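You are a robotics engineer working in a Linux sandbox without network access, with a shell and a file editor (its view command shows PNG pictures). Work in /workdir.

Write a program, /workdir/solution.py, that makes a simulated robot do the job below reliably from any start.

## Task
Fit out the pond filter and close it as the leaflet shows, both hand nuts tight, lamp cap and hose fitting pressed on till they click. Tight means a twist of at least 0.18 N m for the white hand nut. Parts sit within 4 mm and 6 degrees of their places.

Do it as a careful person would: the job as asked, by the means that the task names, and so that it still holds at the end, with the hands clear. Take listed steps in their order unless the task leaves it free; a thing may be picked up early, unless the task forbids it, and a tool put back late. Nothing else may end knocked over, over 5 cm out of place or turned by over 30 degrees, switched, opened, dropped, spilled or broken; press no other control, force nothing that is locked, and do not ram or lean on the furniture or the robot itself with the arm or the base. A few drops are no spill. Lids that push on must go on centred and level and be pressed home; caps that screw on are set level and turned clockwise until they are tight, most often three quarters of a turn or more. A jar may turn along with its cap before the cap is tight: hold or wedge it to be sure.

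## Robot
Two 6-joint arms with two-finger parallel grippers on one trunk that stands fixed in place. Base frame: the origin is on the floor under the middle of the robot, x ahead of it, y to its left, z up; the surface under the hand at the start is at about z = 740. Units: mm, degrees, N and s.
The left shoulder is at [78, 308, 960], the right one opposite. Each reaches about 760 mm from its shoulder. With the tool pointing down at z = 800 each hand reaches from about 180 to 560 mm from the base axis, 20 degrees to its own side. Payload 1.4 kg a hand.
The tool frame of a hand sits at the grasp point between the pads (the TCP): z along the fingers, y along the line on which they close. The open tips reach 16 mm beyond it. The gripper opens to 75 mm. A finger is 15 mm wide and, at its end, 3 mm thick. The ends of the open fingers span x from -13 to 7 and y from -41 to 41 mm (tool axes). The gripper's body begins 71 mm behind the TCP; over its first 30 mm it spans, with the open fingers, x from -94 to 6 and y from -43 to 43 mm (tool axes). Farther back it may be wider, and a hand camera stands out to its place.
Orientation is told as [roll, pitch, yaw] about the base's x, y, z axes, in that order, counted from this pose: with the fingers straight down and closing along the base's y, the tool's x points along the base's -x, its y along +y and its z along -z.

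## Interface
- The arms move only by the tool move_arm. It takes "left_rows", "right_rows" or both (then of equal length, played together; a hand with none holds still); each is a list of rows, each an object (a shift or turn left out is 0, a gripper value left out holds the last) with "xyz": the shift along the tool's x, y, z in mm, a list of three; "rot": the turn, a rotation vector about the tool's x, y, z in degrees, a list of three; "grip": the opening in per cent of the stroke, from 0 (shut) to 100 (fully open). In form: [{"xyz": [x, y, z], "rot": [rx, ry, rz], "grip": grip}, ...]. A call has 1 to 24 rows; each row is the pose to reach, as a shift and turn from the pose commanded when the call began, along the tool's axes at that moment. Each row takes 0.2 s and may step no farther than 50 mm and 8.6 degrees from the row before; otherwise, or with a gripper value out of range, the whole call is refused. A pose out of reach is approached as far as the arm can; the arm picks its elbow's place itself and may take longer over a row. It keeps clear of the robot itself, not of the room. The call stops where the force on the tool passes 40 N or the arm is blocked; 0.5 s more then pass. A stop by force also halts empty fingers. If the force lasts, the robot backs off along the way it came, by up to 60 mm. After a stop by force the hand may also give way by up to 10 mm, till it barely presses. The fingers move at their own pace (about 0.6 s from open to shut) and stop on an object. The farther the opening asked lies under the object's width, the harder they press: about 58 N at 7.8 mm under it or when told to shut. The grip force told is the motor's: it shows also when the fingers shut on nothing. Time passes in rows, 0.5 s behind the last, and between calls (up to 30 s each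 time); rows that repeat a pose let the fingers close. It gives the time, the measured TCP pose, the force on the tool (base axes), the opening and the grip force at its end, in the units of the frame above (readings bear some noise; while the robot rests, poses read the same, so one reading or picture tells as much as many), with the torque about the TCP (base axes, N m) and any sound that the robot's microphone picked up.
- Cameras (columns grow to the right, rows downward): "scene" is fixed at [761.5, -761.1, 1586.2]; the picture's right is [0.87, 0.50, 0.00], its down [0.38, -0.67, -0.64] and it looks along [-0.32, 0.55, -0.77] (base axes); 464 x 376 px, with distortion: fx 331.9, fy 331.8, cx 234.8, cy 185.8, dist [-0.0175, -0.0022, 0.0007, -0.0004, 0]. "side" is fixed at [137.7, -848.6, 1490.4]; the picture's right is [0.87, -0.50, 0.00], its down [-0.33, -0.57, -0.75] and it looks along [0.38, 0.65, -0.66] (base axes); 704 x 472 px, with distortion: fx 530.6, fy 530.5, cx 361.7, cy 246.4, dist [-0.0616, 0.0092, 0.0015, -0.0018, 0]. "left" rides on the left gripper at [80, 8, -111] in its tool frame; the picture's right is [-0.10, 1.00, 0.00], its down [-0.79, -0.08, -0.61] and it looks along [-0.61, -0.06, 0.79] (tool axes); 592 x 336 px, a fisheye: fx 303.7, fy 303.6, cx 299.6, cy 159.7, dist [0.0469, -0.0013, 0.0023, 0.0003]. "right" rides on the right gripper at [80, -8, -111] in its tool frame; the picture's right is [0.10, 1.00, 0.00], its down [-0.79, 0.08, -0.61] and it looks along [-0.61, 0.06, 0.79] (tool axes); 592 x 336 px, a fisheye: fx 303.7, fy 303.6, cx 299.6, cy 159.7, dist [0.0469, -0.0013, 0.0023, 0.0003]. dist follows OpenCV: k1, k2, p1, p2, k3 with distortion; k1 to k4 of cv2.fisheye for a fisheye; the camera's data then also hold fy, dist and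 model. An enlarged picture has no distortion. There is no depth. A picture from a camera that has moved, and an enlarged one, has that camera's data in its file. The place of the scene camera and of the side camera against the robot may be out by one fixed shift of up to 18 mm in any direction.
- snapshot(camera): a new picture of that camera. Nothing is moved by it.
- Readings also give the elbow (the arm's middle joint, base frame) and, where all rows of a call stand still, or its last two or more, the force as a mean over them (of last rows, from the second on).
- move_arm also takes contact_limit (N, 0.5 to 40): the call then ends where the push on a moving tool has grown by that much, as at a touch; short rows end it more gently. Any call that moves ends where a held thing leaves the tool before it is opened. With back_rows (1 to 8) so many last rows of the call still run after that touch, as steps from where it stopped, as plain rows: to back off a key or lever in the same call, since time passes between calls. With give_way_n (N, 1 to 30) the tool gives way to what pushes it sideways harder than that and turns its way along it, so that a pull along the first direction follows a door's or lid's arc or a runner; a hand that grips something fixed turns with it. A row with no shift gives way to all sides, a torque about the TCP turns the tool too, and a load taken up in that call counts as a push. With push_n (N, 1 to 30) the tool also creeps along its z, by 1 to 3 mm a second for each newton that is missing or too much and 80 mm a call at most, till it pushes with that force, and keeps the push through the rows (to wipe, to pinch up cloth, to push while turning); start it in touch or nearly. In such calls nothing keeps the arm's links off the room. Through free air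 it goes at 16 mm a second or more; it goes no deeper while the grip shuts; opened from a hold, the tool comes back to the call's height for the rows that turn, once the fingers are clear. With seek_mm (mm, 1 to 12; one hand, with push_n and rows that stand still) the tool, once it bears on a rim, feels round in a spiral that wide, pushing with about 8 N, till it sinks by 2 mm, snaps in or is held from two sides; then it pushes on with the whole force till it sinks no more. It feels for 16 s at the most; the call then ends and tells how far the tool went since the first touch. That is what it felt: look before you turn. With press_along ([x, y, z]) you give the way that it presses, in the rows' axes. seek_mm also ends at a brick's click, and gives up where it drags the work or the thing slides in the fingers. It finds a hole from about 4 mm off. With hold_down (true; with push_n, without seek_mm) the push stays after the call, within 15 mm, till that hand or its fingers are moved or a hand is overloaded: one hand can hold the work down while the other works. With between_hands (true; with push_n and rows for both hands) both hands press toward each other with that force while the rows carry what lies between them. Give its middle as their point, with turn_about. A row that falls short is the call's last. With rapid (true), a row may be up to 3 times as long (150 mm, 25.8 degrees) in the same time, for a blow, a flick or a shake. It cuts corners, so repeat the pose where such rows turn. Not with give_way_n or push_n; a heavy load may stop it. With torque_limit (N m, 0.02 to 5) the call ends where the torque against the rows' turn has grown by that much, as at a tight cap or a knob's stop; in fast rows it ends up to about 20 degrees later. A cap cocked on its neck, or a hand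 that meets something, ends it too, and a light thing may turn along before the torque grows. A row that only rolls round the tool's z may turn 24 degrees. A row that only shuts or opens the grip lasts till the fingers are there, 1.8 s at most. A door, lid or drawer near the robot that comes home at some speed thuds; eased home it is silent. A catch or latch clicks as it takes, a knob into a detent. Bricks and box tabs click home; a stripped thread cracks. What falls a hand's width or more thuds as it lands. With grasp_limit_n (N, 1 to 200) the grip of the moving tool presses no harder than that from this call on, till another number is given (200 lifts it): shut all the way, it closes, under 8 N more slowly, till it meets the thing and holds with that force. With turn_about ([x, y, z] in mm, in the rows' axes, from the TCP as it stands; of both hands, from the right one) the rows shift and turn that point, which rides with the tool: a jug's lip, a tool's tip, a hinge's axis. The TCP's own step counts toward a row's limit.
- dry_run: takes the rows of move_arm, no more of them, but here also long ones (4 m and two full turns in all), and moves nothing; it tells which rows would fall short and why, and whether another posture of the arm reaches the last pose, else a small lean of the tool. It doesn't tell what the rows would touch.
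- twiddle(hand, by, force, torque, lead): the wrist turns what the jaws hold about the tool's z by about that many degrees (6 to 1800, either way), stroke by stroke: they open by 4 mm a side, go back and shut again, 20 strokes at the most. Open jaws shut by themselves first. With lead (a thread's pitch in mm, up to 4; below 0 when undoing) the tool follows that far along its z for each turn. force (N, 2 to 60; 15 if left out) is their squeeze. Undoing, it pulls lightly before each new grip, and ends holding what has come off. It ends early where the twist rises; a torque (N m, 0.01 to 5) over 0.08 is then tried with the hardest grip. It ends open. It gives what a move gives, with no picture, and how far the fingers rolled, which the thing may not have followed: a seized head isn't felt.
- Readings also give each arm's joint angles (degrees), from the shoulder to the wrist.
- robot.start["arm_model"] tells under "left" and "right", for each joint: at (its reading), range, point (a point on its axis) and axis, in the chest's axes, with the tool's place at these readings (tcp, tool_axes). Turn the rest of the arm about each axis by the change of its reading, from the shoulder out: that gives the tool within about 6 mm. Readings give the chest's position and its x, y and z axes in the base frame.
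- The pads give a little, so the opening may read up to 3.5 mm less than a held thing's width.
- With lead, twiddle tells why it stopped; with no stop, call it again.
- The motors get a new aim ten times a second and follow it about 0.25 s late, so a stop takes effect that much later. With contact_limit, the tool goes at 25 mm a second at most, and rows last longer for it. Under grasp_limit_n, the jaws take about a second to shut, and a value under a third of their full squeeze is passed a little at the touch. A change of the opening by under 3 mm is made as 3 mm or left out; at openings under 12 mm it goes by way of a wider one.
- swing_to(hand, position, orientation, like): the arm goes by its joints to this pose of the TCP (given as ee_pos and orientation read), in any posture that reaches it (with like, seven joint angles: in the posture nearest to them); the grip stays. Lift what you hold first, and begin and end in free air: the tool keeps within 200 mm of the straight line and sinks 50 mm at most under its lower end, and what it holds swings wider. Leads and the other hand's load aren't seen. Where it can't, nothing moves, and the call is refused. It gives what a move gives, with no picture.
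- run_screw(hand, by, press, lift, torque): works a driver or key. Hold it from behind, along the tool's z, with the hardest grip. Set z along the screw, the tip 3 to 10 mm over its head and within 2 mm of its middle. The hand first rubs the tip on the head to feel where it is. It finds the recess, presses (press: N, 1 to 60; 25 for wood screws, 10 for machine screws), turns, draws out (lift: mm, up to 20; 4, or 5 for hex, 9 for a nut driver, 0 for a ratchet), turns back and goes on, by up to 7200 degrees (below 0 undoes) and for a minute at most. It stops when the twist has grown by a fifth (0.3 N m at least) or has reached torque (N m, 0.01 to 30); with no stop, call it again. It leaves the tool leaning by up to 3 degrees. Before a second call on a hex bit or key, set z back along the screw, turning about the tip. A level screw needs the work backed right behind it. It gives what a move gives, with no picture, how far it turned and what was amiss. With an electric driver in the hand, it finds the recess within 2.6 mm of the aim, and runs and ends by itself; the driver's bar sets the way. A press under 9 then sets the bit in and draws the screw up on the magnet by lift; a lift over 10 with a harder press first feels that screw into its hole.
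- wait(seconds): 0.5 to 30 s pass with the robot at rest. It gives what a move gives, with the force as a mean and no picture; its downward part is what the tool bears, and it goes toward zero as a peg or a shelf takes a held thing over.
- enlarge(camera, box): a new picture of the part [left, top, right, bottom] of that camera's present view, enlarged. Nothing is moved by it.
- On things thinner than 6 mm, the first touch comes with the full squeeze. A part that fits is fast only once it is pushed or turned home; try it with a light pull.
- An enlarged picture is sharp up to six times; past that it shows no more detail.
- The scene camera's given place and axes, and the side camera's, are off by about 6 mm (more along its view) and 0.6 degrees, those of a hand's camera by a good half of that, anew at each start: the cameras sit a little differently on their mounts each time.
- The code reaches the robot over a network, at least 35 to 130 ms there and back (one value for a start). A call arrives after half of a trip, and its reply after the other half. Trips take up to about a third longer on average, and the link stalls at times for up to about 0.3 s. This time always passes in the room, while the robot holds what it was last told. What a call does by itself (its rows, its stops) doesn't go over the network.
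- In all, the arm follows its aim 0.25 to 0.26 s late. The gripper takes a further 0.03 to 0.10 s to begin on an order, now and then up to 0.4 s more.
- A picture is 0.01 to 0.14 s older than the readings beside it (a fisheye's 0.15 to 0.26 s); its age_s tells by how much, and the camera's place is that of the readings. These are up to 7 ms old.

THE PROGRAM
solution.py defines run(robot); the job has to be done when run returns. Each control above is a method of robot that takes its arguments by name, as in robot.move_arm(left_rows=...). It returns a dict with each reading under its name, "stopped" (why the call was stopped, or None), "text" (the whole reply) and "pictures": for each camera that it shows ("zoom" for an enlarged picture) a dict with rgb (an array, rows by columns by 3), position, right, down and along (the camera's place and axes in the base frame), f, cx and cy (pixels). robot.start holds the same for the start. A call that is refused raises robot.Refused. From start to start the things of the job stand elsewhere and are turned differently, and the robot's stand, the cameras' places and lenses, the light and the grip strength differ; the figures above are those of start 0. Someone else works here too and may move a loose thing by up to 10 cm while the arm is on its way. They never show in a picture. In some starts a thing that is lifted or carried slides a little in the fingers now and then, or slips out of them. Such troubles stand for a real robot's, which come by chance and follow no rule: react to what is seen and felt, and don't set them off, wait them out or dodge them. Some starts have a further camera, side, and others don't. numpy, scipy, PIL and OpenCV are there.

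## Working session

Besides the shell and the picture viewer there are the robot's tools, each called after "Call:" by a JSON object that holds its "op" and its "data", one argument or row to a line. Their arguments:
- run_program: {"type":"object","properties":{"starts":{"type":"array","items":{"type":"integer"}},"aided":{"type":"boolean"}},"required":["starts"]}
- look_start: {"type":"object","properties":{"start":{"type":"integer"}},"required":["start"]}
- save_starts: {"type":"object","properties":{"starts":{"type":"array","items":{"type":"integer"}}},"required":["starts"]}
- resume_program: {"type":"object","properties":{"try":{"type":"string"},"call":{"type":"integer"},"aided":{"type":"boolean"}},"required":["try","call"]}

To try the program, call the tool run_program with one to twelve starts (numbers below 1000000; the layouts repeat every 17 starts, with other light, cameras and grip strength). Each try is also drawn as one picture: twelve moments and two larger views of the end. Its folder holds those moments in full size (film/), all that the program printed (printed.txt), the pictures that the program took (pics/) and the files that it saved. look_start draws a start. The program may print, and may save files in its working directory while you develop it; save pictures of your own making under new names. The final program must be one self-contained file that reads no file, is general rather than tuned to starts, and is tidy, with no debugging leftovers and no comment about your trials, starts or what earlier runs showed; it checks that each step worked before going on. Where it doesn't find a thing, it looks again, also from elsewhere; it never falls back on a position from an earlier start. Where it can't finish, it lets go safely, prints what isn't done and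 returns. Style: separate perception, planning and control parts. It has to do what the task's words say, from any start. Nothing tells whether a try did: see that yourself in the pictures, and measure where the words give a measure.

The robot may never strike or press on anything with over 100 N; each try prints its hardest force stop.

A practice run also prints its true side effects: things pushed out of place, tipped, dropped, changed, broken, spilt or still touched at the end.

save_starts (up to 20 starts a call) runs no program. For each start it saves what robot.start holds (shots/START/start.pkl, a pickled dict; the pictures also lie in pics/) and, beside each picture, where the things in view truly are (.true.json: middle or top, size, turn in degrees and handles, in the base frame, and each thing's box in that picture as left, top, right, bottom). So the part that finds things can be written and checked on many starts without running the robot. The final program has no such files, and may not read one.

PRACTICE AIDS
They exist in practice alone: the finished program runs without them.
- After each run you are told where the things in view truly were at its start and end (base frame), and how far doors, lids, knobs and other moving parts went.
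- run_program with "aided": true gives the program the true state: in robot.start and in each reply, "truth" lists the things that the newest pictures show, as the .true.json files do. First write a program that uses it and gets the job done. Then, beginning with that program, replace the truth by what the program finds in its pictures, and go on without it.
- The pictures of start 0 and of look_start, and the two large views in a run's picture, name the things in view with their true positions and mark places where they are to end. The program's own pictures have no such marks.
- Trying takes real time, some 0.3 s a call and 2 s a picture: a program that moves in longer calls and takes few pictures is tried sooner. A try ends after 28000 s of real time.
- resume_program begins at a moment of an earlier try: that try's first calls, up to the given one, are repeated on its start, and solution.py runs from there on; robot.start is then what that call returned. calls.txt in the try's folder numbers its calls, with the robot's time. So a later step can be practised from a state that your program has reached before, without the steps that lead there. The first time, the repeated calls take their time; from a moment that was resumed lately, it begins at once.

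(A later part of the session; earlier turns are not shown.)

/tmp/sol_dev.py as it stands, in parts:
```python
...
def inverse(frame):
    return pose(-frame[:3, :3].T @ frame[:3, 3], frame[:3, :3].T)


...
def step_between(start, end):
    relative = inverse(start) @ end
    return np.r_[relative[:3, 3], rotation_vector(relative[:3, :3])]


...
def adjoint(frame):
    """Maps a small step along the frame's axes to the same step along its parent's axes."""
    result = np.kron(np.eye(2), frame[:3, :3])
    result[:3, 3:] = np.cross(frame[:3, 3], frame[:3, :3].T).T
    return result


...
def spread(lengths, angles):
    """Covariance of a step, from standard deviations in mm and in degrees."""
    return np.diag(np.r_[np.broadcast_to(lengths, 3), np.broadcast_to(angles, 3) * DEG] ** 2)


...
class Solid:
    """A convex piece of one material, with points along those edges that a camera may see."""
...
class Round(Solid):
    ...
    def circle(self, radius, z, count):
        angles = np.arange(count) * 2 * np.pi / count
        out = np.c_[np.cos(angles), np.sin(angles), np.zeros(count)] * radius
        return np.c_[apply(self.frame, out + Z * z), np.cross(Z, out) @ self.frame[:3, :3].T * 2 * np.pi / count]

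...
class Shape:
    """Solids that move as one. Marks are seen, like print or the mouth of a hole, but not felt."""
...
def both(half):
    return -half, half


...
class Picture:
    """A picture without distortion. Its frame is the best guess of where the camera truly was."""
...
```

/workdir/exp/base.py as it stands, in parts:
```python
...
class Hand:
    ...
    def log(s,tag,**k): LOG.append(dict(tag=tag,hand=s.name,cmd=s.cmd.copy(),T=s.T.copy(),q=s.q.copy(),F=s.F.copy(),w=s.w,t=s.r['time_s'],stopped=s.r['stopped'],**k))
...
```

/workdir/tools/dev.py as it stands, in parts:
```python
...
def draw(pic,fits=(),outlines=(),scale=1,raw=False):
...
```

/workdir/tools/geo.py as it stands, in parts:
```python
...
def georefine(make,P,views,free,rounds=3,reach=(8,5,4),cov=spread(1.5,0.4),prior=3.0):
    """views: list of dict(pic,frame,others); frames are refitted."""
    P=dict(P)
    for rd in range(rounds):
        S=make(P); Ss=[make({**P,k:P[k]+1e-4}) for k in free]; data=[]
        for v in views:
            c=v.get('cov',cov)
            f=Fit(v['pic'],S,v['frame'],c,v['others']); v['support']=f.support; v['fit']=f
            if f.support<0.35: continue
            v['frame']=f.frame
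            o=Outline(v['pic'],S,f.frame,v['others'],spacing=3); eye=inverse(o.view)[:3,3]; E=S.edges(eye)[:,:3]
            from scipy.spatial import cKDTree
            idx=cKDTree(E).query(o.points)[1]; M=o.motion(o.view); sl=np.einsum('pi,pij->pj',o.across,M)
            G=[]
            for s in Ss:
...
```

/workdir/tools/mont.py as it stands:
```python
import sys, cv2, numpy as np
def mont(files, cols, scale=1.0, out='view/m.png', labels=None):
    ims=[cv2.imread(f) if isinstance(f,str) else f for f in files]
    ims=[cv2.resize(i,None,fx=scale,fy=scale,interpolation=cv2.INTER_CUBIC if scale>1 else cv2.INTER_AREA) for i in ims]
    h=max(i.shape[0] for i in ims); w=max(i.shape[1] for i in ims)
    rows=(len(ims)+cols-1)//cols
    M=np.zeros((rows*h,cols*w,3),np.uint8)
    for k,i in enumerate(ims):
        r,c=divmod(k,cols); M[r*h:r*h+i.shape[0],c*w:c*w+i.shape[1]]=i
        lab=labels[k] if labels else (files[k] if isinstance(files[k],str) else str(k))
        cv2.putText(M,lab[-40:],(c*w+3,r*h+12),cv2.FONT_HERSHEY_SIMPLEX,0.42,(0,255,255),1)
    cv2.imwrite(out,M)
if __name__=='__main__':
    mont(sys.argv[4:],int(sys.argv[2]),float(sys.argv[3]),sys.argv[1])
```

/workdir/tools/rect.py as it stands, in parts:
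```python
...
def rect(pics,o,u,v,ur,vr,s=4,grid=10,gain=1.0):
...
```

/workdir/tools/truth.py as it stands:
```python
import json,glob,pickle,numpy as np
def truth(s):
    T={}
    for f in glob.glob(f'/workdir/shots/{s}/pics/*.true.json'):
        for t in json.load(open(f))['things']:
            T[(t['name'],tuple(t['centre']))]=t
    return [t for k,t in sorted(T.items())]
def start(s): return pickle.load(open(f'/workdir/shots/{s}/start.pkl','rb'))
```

View /workdir/view/m.png

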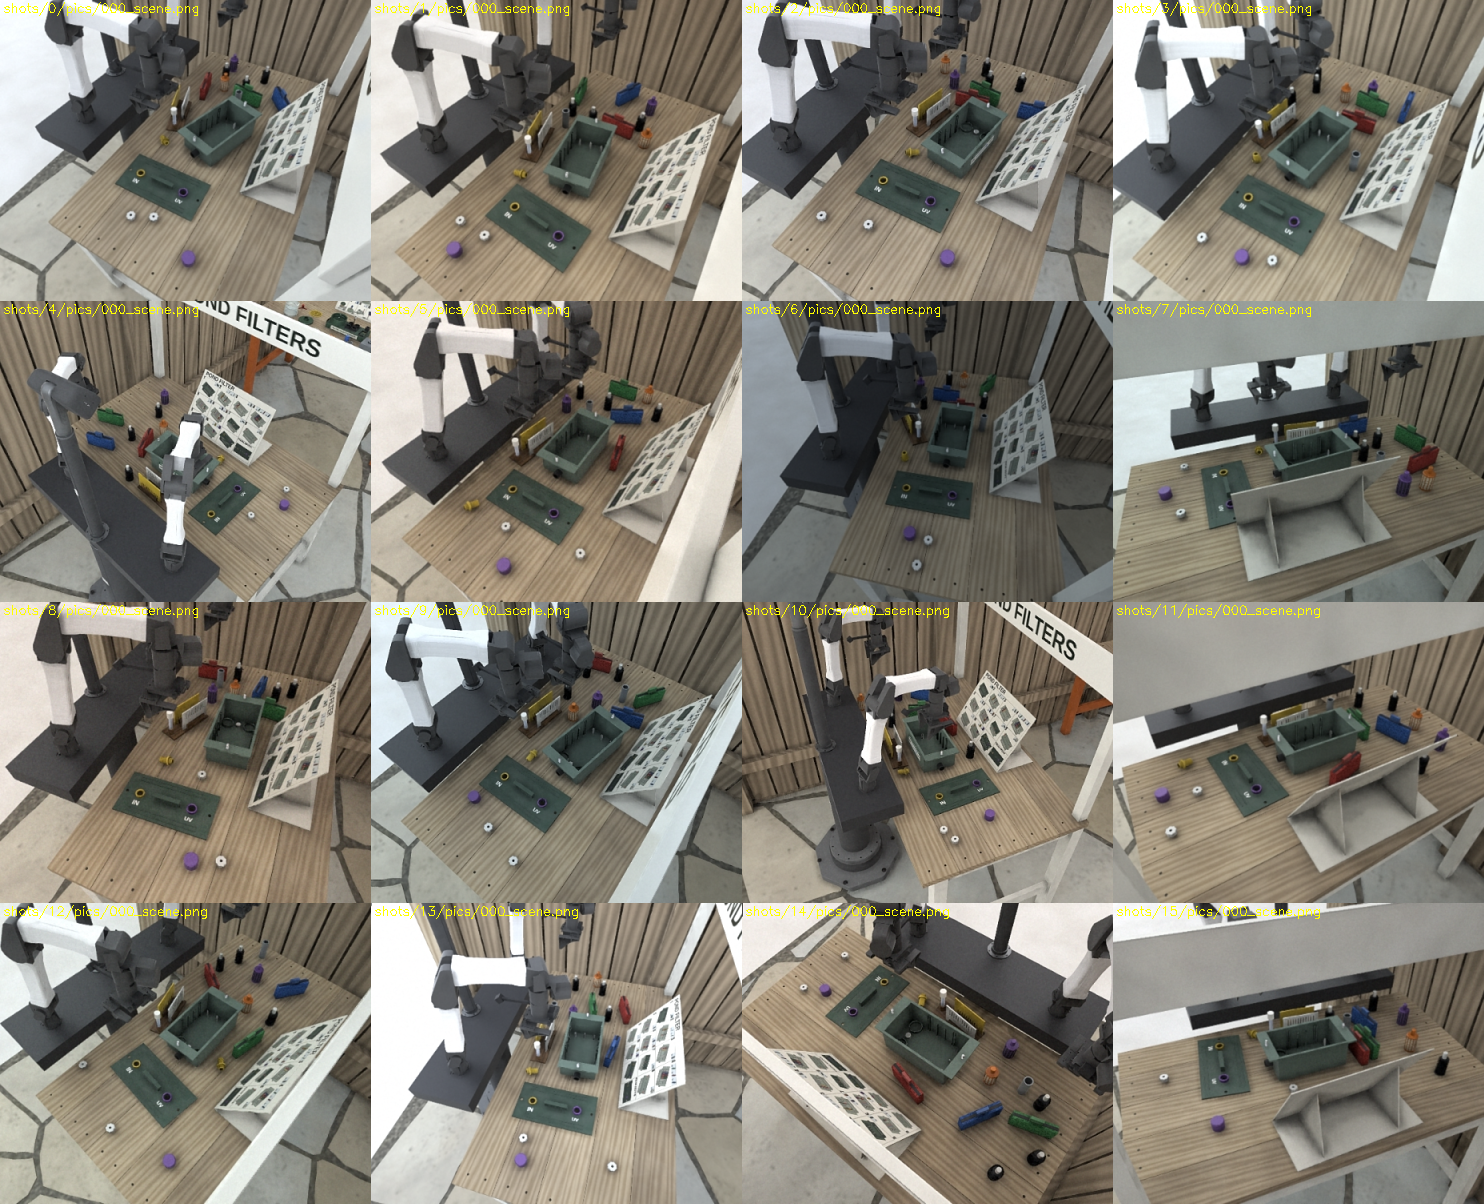

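```bash
cd /workdir; cat > /tmp/a.py <<'E'
import sys; sys.path.insert(0,'tools')
from rect import *; from truth import *; from mont import mont
ims=[]
for s in range(17):
    st=start(s); p=st['pictures']['side'] if 'side' in st['pictures'] and s in(7,11,15,6,13) else st['pictures']['scene']
    im=rect([p],[0,0,740],[0,-1,0],[1,0,0],(-800,800),(50,1000),s=0.3,grid=100,gain=1.2)
    for t in truth(s): cv2.circle(im,(int((-t['centre'][1]+800)*.3),int((1000-t['centre'][0])*.3)),2,(0,255,0),-1)
    ims.append(im)
mont(ims,4,1,'view/m.png')
for s in range(17):
    T=truth(s); print(s,'ymax',max(t['centre'][1] for t in T),'ymin',min(t['centre'][1] for t in T),'xmin',min(t['centre'][0] for t in T),'xmax',max(t['centre'][0] for t in T),start(s)['left_ee_pos'],start(s)['right_ee_pos'],len(T),list(start(s)['pictures']))
E
python3 /tmp/a.py
```

```text
0 ymax 446.0 ymin -510.0 xmin 269.0 xmax 673.0 [285.4, 428.5, 994.7] [314.1, -240.6, 997.4] 16 ['scene', 'right', 'left', 'side']
1 ymax 459.0 ymin -427.0 xmin 238.0 xmax 624.0 [274.4, 444.2, 993.7] [292.0, -160.9, 996.3] 16 ['scene', 'right', 'left', 'side']
2 ymax 515.0 ymin -421.0 xmin 257.0 xmax 727.0 [328.5, 216.8, 996.8] [309.6, -121.8, 998.5] 16 ['scene', 'right', 'left', 'side']
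3 ymax 471.0 ymin -407.0 xmin 201.0 xmax 647.0 [281.5, 177.5, 996.3] [264.0, -57.7, 997.1] 16 ['scene', 'right', 'left', 'side']
4 ymax 523.0 ymin -384.0 xmin 258.0 xmax 736.0 [251.0, 475.8, 994.2] [311.0, -120.2, 996.6] 16 ['scene', 'right', 'left', 'side']
5 ymax 537.0 ymin -347.0 xmin 233.0 xmax 637.0 [290.4, 170.3, 995.3] [261.3, -70.7, 996.9] 16 ['scene', 'right', 'left', 'side']
6 ymax 418.0 ymin -594.0 xmin 257.0 xmax 618.0 [270.5, 451.4, 993.8] [288.0, -167.2, 995.5] 16 ['scene', 'right', 'left', 'side']
7 ymax 495.0 ymin -428.0 xmin 212.0 xmax 648.0 [248.8, 477.0, 997.0] [265.2, -71.2, 997.5] 16 ['scene', 'right', 'left', 'side']
8 ymax 464.0 ymin -419.0 xmin 282.0 xmax 687.0 [267.2, 455.7, 995.3] [305.5, -150.8, 1002.6] 16 ['scene', 'right', 'left', 'side']
9 ymax 507.0 ymin -422.0 xmin 227.0 xmax 570.0 [311.6, 120.0, 999.5] [260.7, -84.7, 997.3] 16 ['scene', 'right', 'left', 'side']
10 ymax 375.0 ymin -590.0 xmin 206.0 xmax 595.0 [288.2, 413.4, 996.7] [332.1, -218.4, 996.4] 16 ['scene', 'right', 'left', 'side']
11 ymax 524.0 ymin -467.0 xmin 224.0 xmax 668.0 [296.3, 148.4, 997.4] [256.3, -86.8, 997.3] 16 ['scene', 'right', 'left', 'side']
12 ymax 632.0 ymin -404.0 xmin 216.0 xmax 619.0 [258.2, 465.7, 993.0] [303.2, -135.8, 997.0] 16 ['scene', 'right', 'left', 'side']
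13 ymax 482.0 ymin -475.0 xmin 285.0 xmax 684.0 [272.4, 449.3, 994.5] [305.9, -150.5, 1001.1] 16 ['scene', 'right', 'left', 'side']
14 ymax 489.0 ymin -539.0 xmin 224.0 xmax 605.0 [263.5, 455.5, 993.1] [291.1, -161.2, 997.9] 16 ['scene', 'right', 'left', 'side']
15 ymax 373.0 ymin -566.0 xmin 214.0 xmax 645.0 [285.4, 421.5, 993.8] [310.2, -245.8, 995.9] 16 ['scene', 'right', 'left', 'side']
16 ymax 486.0 ymin -491.0 xmin 242.0 xmax 663.0 [277.7, 439.5, 993.3] [285.1, -173.6, 995.9] 16 ['scene', 'right', 'left', 'side']
```

View /workdir/view/m.png

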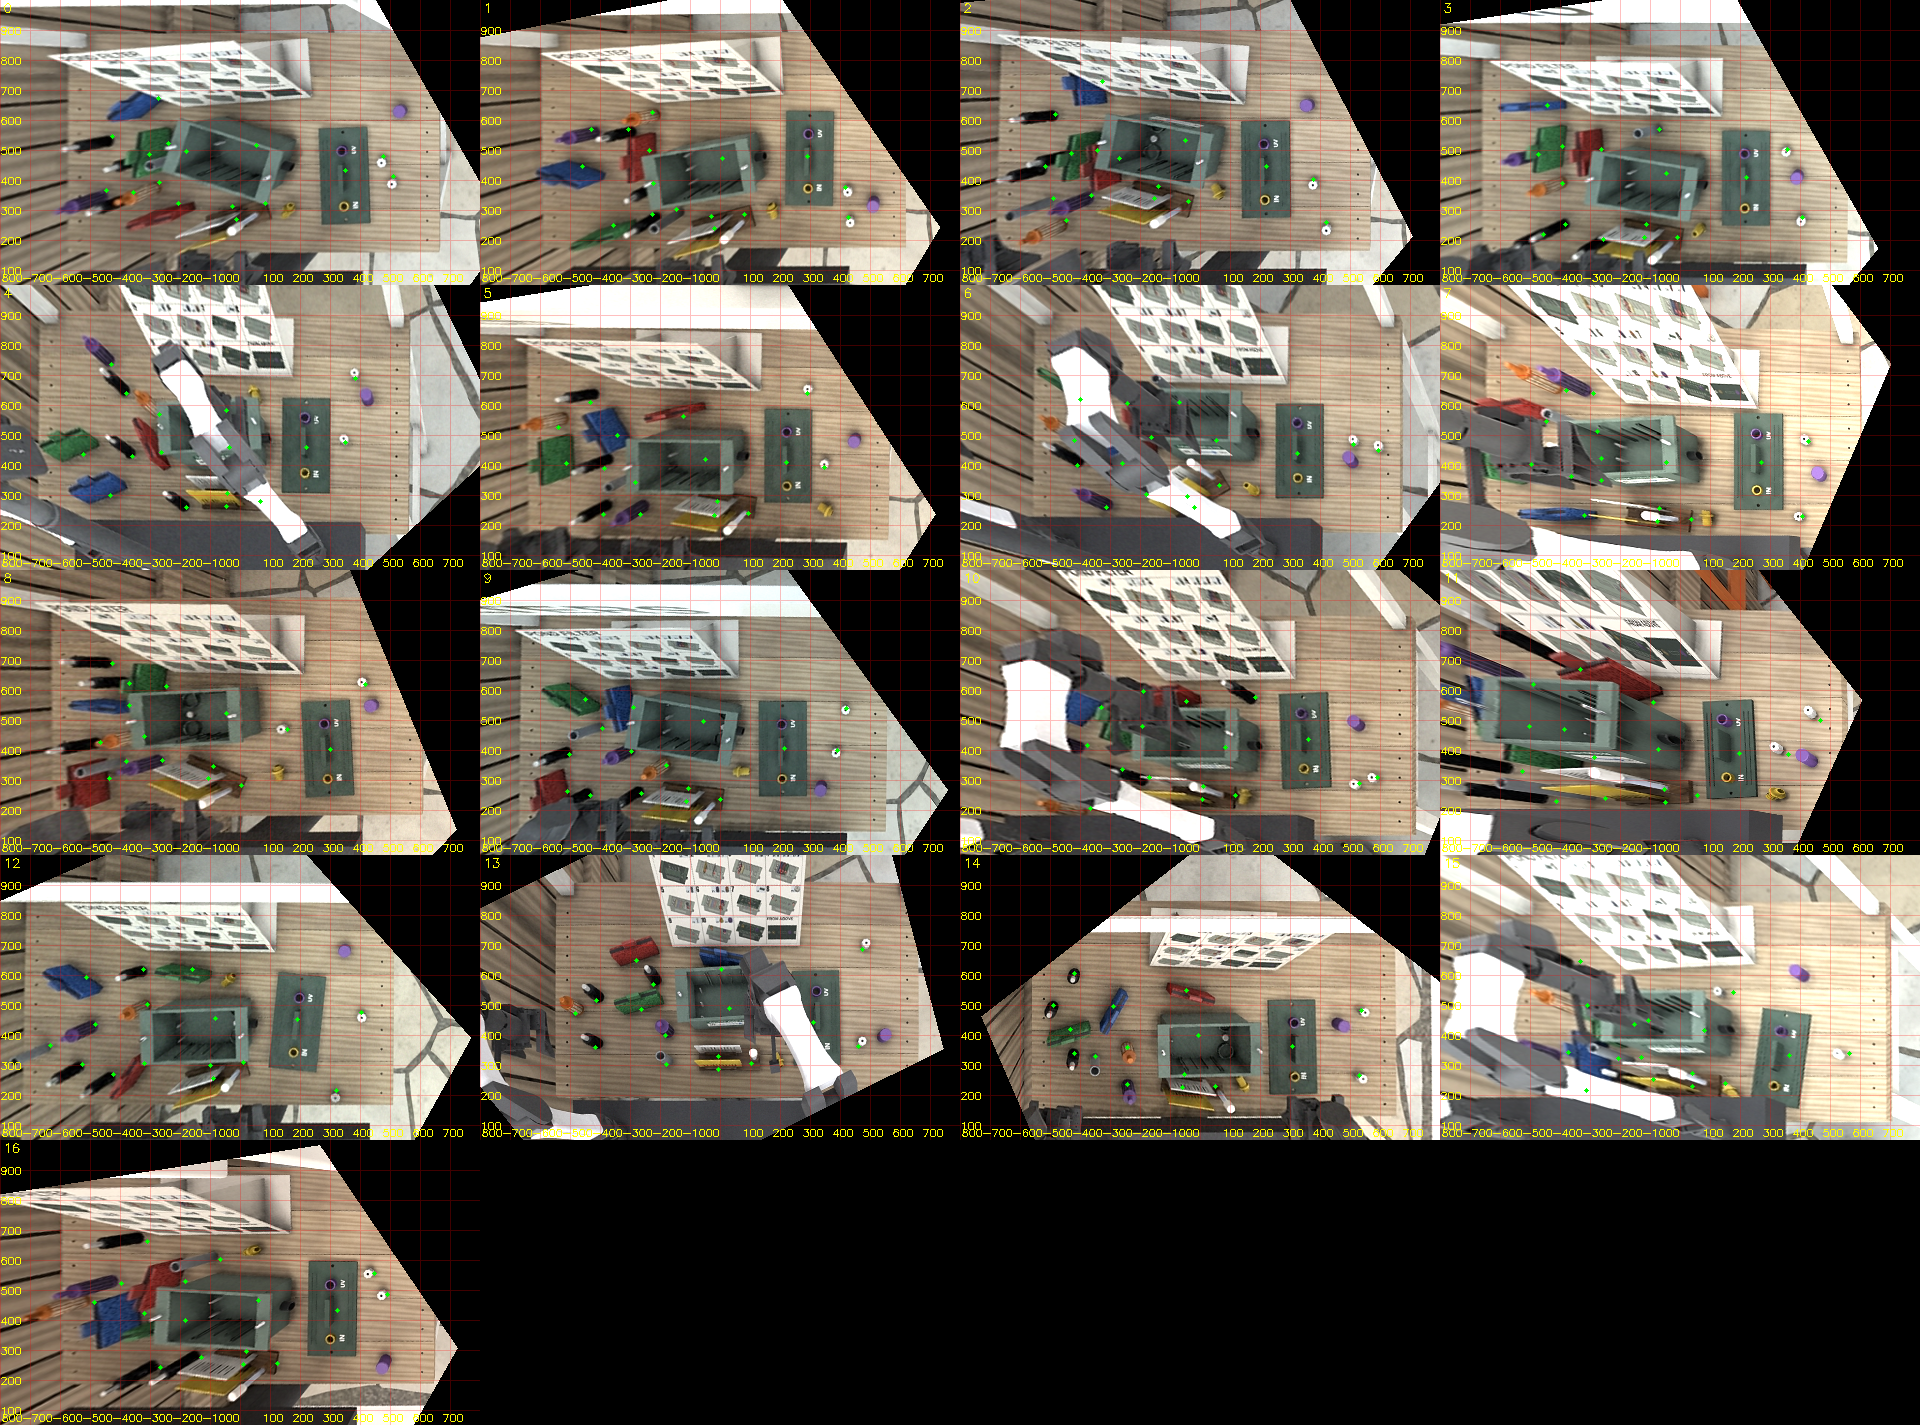

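```bash
cd /workdir
cat > /tmp/a.py <<'E'
import sys; sys.path.insert(0,'tools')
from dev import *
L=pickle.load(open('runs/005_start3/log.pkl','rb'))
print([(i,l['tag'],l['cam']) for i,l in enumerate(L)])
L2=pickle.load(open('runs/005_start11/log.pkl','rb'))
print([(i,l['tag'],l['cam']) for i,l in enumerate(L2)])
from truth import truth
for t in truth(3): print(t)
E
python3 /tmp/a.py
```

```text
Traceback (most recent call last):
  File "/tmp/a.py", line 4, in <module>
    print([(i,l['tag'],l['cam']) for i,l in enumerate(L)])
                       ~^^^^^^^
KeyError: 'cam'
```

```bash
cd /workdir; cat > /tmp/a.py <<'E'
import sys; sys.path.insert(0,'tools')
from rect import *; from mont import mont
L=pickle.load(open('runs/007_start16/log.pkl','rb'))
H=[l for l in L if l['tag']=='hand']; A=[l for l in L if l['tag']=='arm']
ims=[]
for l,ax in ((H[0],0),(H[4],0),(H[2],1)):
    T=l['T']
    im=rect([l['pic']],T[:3,3],T[:3,ax],-T[:3,2],(-130,130),(-40,200),s=2.4,grid=20,gain=2.2); ims.append(im)
mont(ims,3,1,'view/m.png')
mont([np.clip(l['pic']['rgb'][:,:,::-1]*1.6,0,255).astype(np.uint8) for l in A],3,0.88,'view/m2.png')
cv2.imwrite('view/m.png',np.vstack([cv2.imread('view/m.png')[:,:1850],cv2.imread('view/m2.png')[:,:1850]]))
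for l in H: print(l['T'][:3,:3].T@(l['pic']['position']-l['T'][:3,3]))
E
python3 /tmp/a.py
```

```text
[ -15.59967659 -668.7338226  -218.62327094]
[ -10.97397104 -668.31520433 -219.87382659]
[ 700.82035597  -11.71439366 -122.25960756]
[ 701.32341345   -6.74302657 -121.34191912]
[-662.05165421 -129.99690448 -212.9857084 ]
[-661.48254372 -129.68155323 -215.63339051]
```

View /workdir/view/m.png

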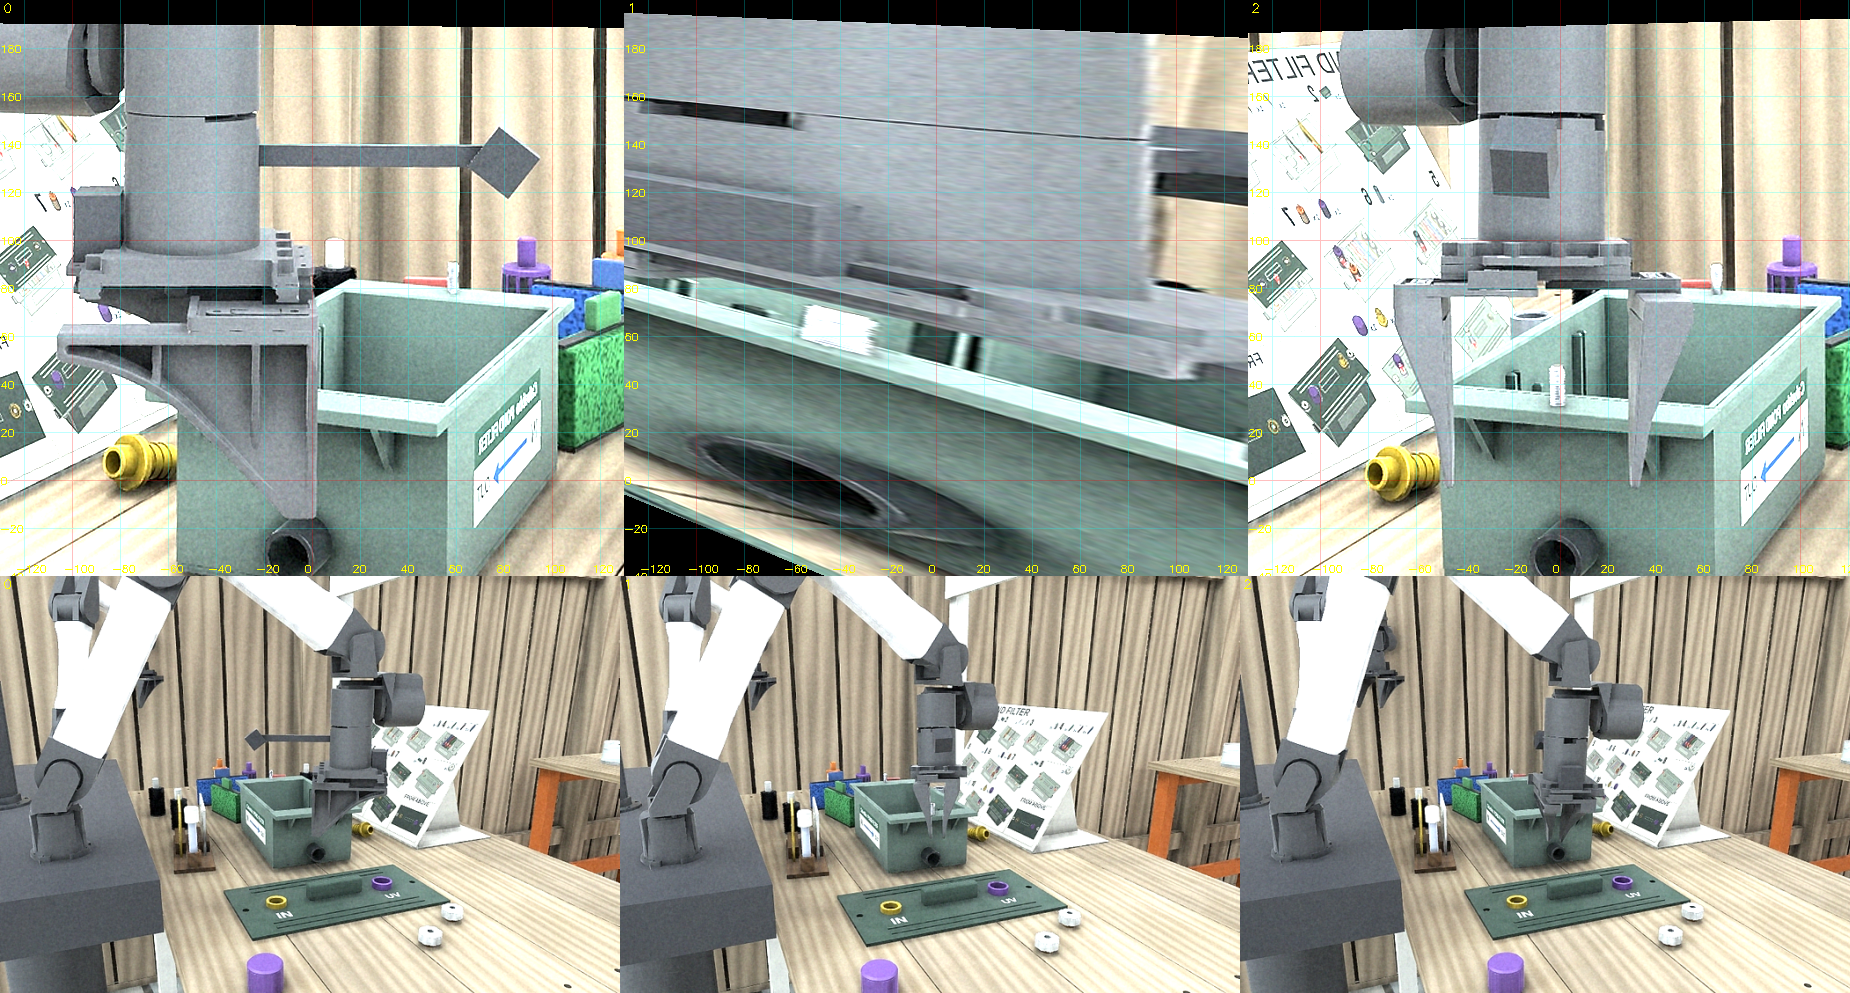

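```bash
cd /workdir; cat exp/e3.py; cat > /tmp/a.py <<'E'
import sys; sys.path.insert(0,'tools')
from dev import *
L=pickle.load(open('runs/006_start3/log.pkl','rb'))
from collections import Counter
print(Counter(l['tag'] for l in L))
F=[l for l in L if 'pic' in l and l['tag'] not in('zoom','full','pic')]
print([(l['tag'],l['hand'],l['w'],round(l['pic']['f'])) for l in F])
mont([np.clip((l['pic']['rgb'][:,:,::-1]/255.)**.6*255,0,255).astype(np.uint8) for l in F[:6]],3,1,'view/m.png')
E
python3 /tmp/a.py
```

```text
def projf(p,P):
    d=np.array(P,float)-p['position']; c=np.array([d@p['right'],d@p['down'],d@p['along']])
    return cv2.fisheye.projectPoints(c.reshape(1,1,3),np.zeros(3),np.zeros(3),np.array([[p['f'],0,p['cx']],[0,p['fy'],p['cy']],[0,0,1]]),p['dist'])[0].ravel()
def run(robot):
    rng=np.random.default_rng(1)
    H={n:Hand(robot,n) for n in ('left','right')}
    LOG.append(dict(tag='start',start=robot.start))
    tank=[t for t in robot.start['truth'] if t['name']=='filter tank'][0]; c=np.array(tank['centre'])
    park={'left':tool([200,560,1000],60,0),'right':tool([200,-560,1000],-60,0)}
    for n in H: H[n].swing(park[n])
    for n,sg in (('left',1),('right',-1)):
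        h=H[n]; k=0; qc=h.kin.ik(h.cmd,h.q)
        while k<36:
            yaw=rng.uniform(-110,50)*sg; tilt=rng.uniform(-25,35); z=rng.uniform(900,1020)
            T=tool([0,0,z],yaw,tilt); T[:3,:3]=T[:3,:3]@rv([rng.normal()*0.1,0,0])
            look=T[:3,:3]@np.array([-0.35,0,0.93]); cam=T[:3,:3]@[80,0,-111]+T[:3,3]
            hit=cam+look*(820-cam[2])/look[2]
            T[:2,3]=c[:2]+rng.uniform(-1,1,2)*[40,130]-hit[:2]
            if T[0,3]>c[0]+90 or T[0,3]<230: continue
            q=h.kin.ik(T,qc)
            if q is None or (q<h.kin.lim[:,0]+.08).any() or (q>h.kin.lim[:,1]-.08).any() or q[2]>2.8: continue
            m=max(2,int(np.abs(q-qc).max()/0.07)+1)
            Ts=[h.kin.fk(qc+(q-qc)*i/m) for i in range(1,m+1)]
            if min(t[2,3] for t in Ts)<895: continue
            try: h.rows(Ts+[Ts[-1]]*3,tag='move')
            except robot.Refused as e: print(e); continue
            LOG[-1]['qc']=q; LOG[-1]['qc0']=qc
            qc=q; k+=1
            p=h.shot(tag='full'); u=projf(p,c+[0,0,20]); w=130; u=np.clip(u,[w,w],[592-w,336-w])
            h.shot([int(u[0]-w),int(u[1]-w),int(u[0]+w),int(u[1]+w)],tag='zoom')
        h.line(pose(h.cmd[:3,:3],np.r_[h.cmd[:2,3],max(h.cmd[2,3],950)])); h.swing(park[n])
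    h=H['right']
    h.line(tool([400,-420,930],-20,0))
    for g in (100,70,40,20,0):
        h.rows([h.cmd]*5,grip=g); h.shot(tag='fing'); h.shot([150,40,450,336],tag='fingz')
    for b in ([0,0,592,336],[100,0,500,200],[280,140,320,180]):
        z=h.shot(b,tag='ztest'); print(b,z['rgb'].shape,z['f'],z['cx'],z['cy'])
    save()
Counter({'move': 85, 'full': 72, 'zoom': 72, 'rows': 8, 'fing': 5, 'fingz': 5, 'swing': 4, 'ztest': 3, 'start': 1})
[('fing', 'right', 75.0, 304), ('fingz', 'right', 75.0, 497), ('fing', 'right', 53.0, 304), ('fingz', 'right', 53.0, 497), ('fing', 'right', 30.0, 304), ('fingz', 'right', 30.0, 497), ('fing', 'right', 15.0, 304), ('fingz', 'right', 15.0, 497), ('fing', 'right', 0.0, 304), ('fingz', 'right', 0.0, 497), ('ztest', 'right', 0.0, 187), ('ztest', 'right', 0.0, 356), ('ztest', 'right', 0.0, 2208)]
```

View /workdir/view/m.png

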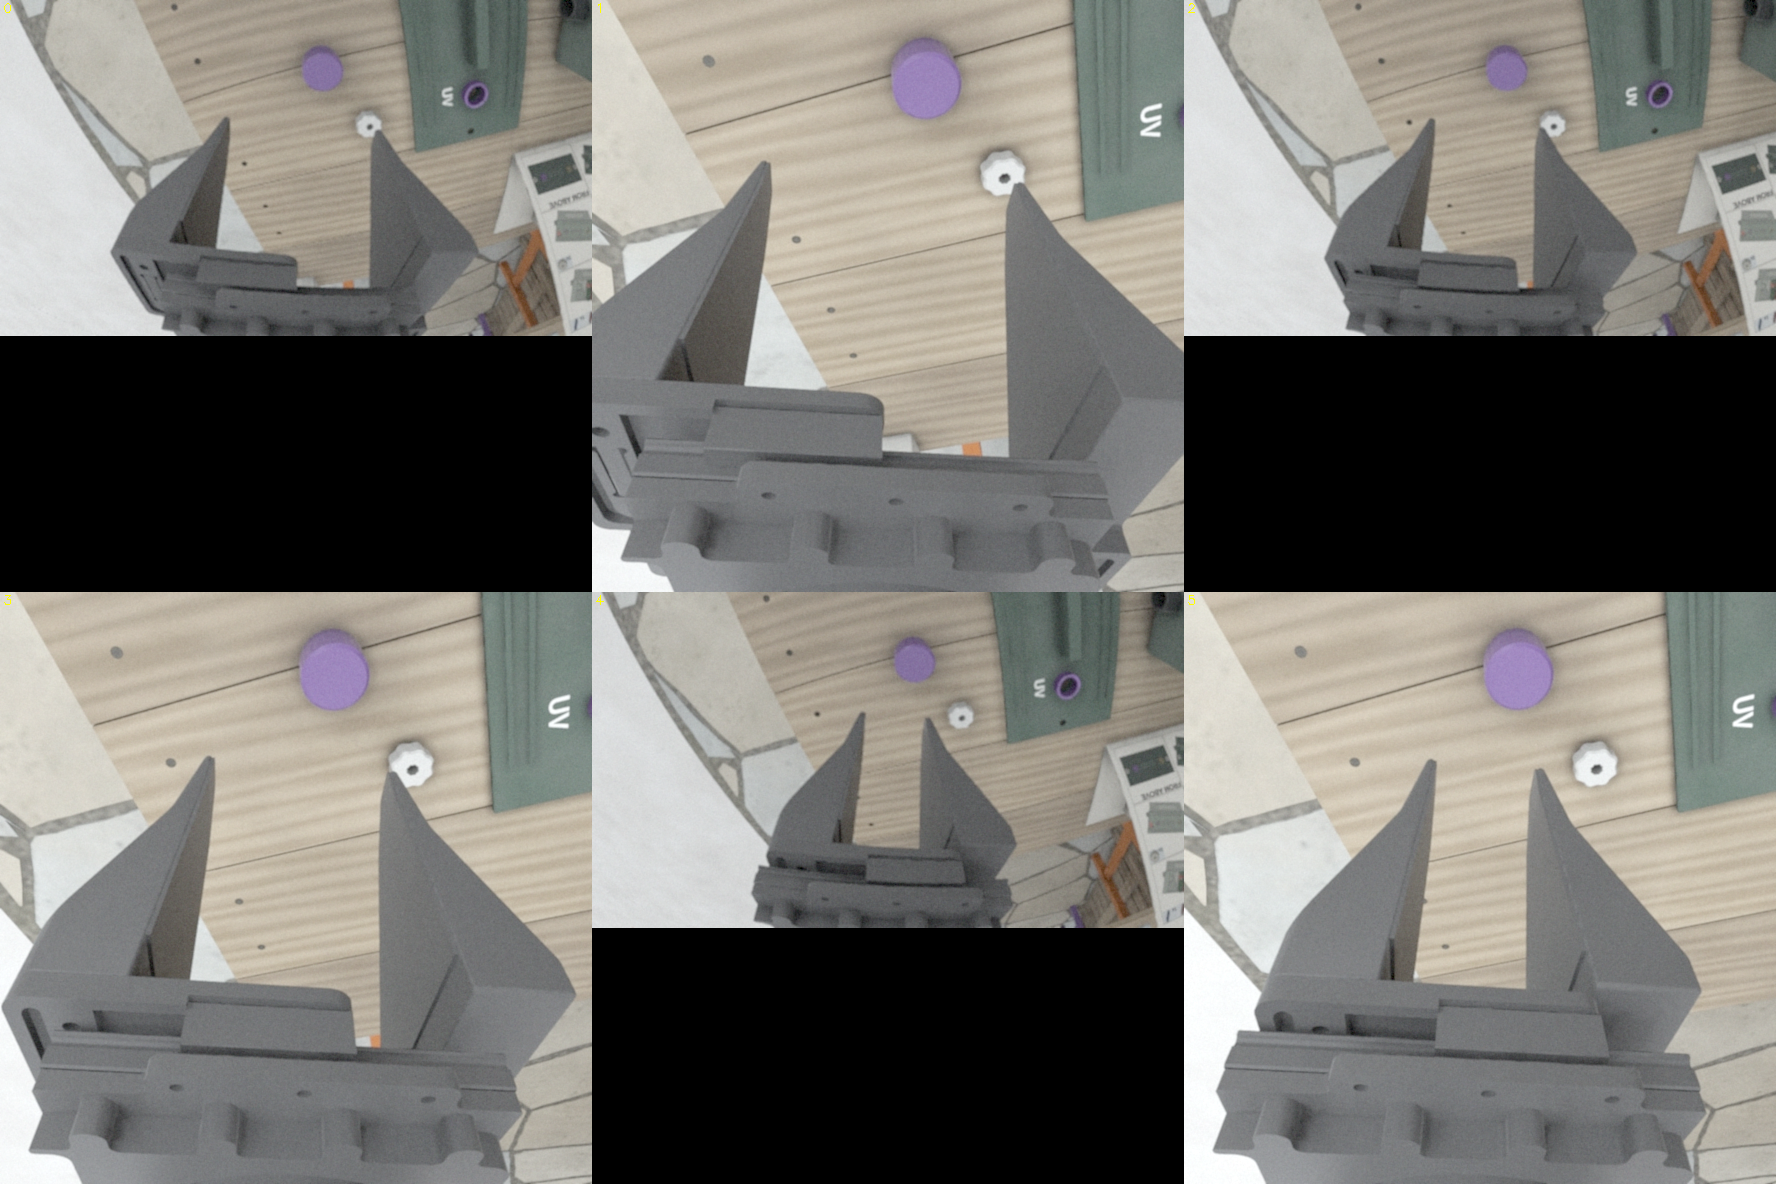

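```bash
cd /workdir; python3 - <<'E'
import re
s=open('tools/geo.py').read()
s=s.replace("""        S=make(P); Ss=[make({**P,k:P[k]+1e-4}) for k in free]; data=[]
        for v in views:
""","""        data=[]; cache={}
        for v in views:
            a=v.get('arg',())
            if a not in cache: cache[a]=make(P,*a),[make({**P,k:P[k]+1e-4},*a) for k in free]
            S,Ss=cache[a]
""")
s+='''
def pinhole(p,f=300,size=(592,400)):
    if 'dist' not in p: return p
    K=np.array([[p['f'],0,p['cx']],[0,p['fy'],p['cy']],[0,0,1]]); N=np.array([[f,0,size[0]/2],[0,f,size[1]/2],[0,0,1.]])
    m=(cv2.fisheye if len(p['dist'])==4 else cv2).initUndistortRectifyMap(K,np.array(p['dist'],float),np.eye(3),N,size,cv2.CV_32FC1)
    q={k:v for k,v in p.items() if k!='dist'}; q.update(rgb=cv2.remap(p['rgb'],*m,cv2.INTER_CUBIC,borderMode=cv2.BORDER_REPLICATE),f=f,cx=size[0]/2,cy=size[1]/2); return q
'''
open('tools/geo.py','w').write(s)
E
cat > exp/t6.py <<'E'
import sys; sys.path[:0]=['/workdir/tools','/workdir/exp']
from geo import *
from truth import start
import base
ZS=(16,13,0,-16,-34,-50,-60)
def make(P,w):
    S=[]
    for s in(-1,1):
        rings=[np.array([(P['b0'] if i==0 else 7,s*w/2,z),(P['b0'] if i==0 else 7,s*(w/2+P[f't{i}']),z),(P[f'f{i}'],s*(w/2+P[f't{i}']),z),(P[f'f{i}'],s*(w/2+P['gap']*(i>2)),z)]) for i,z in enumerate(ZS)]
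        for i,(a,b) in enumerate(zip(rings,rings[1:])):
            S.append(Solid(np.vstack([a,b]),'hand',[(a[1],b[1]),(a[3],b[3])]+([(a[0],a[1]),(a[0],a[3])] if i==0 else [])))
        S.append(Box((-94,8),(s*w/2,s*(w/2+25)),(-72,-60),'hand',False))
    S.append(Box((-94,9),both(44),(-95,-62),'hand',False))
    return Shape(S)
P=dict(b0=5.5,t0=2.5,t1=3,t2=4.5,t3=8,t4=14,t5=20,t6=23,f0=-5,f1=-7.5,f2=-17,f3=-30,f4=-48,f5=-78,f6=-94,gap=0)
views=[]
for s in(3,8):
    L=pickle.load(open(f'runs/006_start{s}/log.pkl','rb'))
    for l in [l for l in L if l['tag']=='fingz']+[l for l in L if l['tag']=='full'][::9]:
        p=Picture(pinhole(l['pic'],380,(700,420))); A=adjoint(inverse(l['T'])@p.frame)
        views.append(dict(pic=p,frame=l['T'],frame0=l['T'],others=[],arg=(round(l['w'],1),),cov=A@spread(3,.3)@A.T,name=(s,l['hand'],l['tag'],l['w'])))
for rep in range(3):
    P=georefine(make,P,views,[k for k in P if k not in('f6','t6')],rounds=2,reach=(10,5) if rep==0 else (5,4))
for v in views: print(v['name'],'%.2f'%v['support'],step_between(v['frame0'],v['frame'])*np.r_[1,1,1,[1/DEG]*3])
mont([draw(v['pic'],[v['fit']]) for v in (views[0],views[2],views[5],views[13],views[16],views[19])],3,.9)
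E
python3 exp/t6.py
```

```text
26 views, support 0.94 b0=5.32(0.13) t0=3.74(0.91) t1=2.29(0.09) t2=4.29(0.07) t3=7.67(0.08) t4=15.31(0.09) t5=21.72(0.09) f0=-4.94(0.82) f1=-7.88(0.35) f2=-18.94(0.25) f3=-33.17(0.52) f4=-44.81(0.70) f5=-78.00(3.00) gap=0.95(0.10)
26 views, support 0.94 b0=5.49(0.13) t0=5.23(1.41) t1=2.36(0.09) t2=4.37(0.07) t3=7.78(0.08) t4=15.44(0.09) t5=21.86(0.09) f0=-4.83(0.85) f1=-7.73(0.35) f2=-18.82(0.24) f3=-33.29(0.54) f4=-45.00(0.76) f5=-78.00(3.00) gap=1.01(0.10)
26 views, support 0.92 b0=5.63(0.11) t0=6.01(1.37) t1=2.50(0.09) t2=4.50(0.07) t3=7.99(0.08) t4=15.67(0.09) t5=22.09(0.08) f0=-4.68(0.84) f1=-7.61(0.35) f2=-18.68(0.24) f3=-33.39(0.53) f4=-45.10(0.75) f5=-78.00(3.00) gap=1.07(0.10)
(3, 'right', 'fingz', 75.0) 0.98 [-4.05  1.74  5.37 -0.22 -0.58 -0.17]
(3, 'right', 'fingz', 53.0) 0.96 [-3.8   1.78  5.17 -0.26 -0.56 -0.17]
(3, 'right', 'fingz', 30.0) 0.96 [-3.23  1.43  4.54 -0.35 -0.8  -0.34]
(3, 'right', 'fingz', 15.0) 0.95 [-1.13  1.22  1.   -0.19 -0.9  -0.24]
(3, 'right', 'fingz', 0.0) 0.91 [-4.18  1.6   4.22 -0.29 -1.37 -0.11]
(3, 'left', 'full', 75.0) 0.95 [ 1.05  2.06 -0.34  0.01 -0.49 -0.21]
(3, 'left', 'full', 75.0) 0.95 [ 1.08  2.75 -0.18  0.21 -0.53 -0.03]
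(3, 'left', 'full', 75.0) 0.58 [-5.77  1.45 -9.11 -0.18 -0.54 -0.41]
(3, 'left', 'full', 75.0) 0.97 [ 1.08  2.    0.05  0.07 -0.48 -0.18]
(3, 'right', 'full', 75.0) 0.92 [-3.25  1.21  5.61  0.03 -0.15  0.1 ]
(3, 'right', 'full', 75.0) 0.96 [-2.97  1.42  5.28  0.22 -0.84  0.27]
(3, 'right', 'full', 75.0) 0.94 [-3.34  1.39  5.81 -0.09 -0.41 -0.14]
(3, 'right', 'full', 75.0) 0.93 [-3.35  0.91  5.96  0.07 -0.33  0.22]
(8, 'right', 'fingz', 75.1) 0.97 [ 3.37 -0.31  1.2  -0.12 -0.58  0.03]
(8, 'right', 'fingz', 53.0) 0.95 [ 3.53 -0.14  1.14 -0.1  -0.61 -0.04]
(8, 'right', 'fingz', 29.9) 0.95 [ 4.1  -0.21 -0.26 -0.17 -0.8  -0.15]
(8, 'right', 'fingz', 15.0) 0.96 [ 6.06 -0.59 -3.41  0.09 -0.68  0.09]
(8, 'right', 'fingz', 0.0) 0.87 [ 2.85 -0.21 -0.54 -0.08 -1.3   0.2 ]
(8, 'left', 'full', 75.1) 0.95 [ 3.09  0.47 -1.97 -0.23 -0.06  0.3 ]
(8, 'left', 'full', 75.1) 0.66 [-13.32  -5.19   3.28  -0.35  -0.15   0.63]
(8, 'left', 'full', 75.1) 0.96 [ 3.52 -0.26 -1.81 -0.31 -0.08 -0.  ]
(8, 'left', 'full', 75.1) 0.96 [ 3.28  0.25 -1.52 -0.29 -0.04  0.04]
(8, 'right', 'full', 75.1) 0.96 [ 4.91  0.46  0.68  0.56 -0.78  0.44]
(8, 'right', 'full', 75.1) 0.96 [ 4.43 -0.05  1.03  0.26 -0.6   0.18]
(8, 'right', 'full', 75.1) 0.96 [ 3.9  -0.45  1.03  0.26 -0.73  0.24]
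(8, 'right', 'full', 75.1) 0.94 [ 4.69  0.21  0.86  0.41 -0.67  0.32]
```

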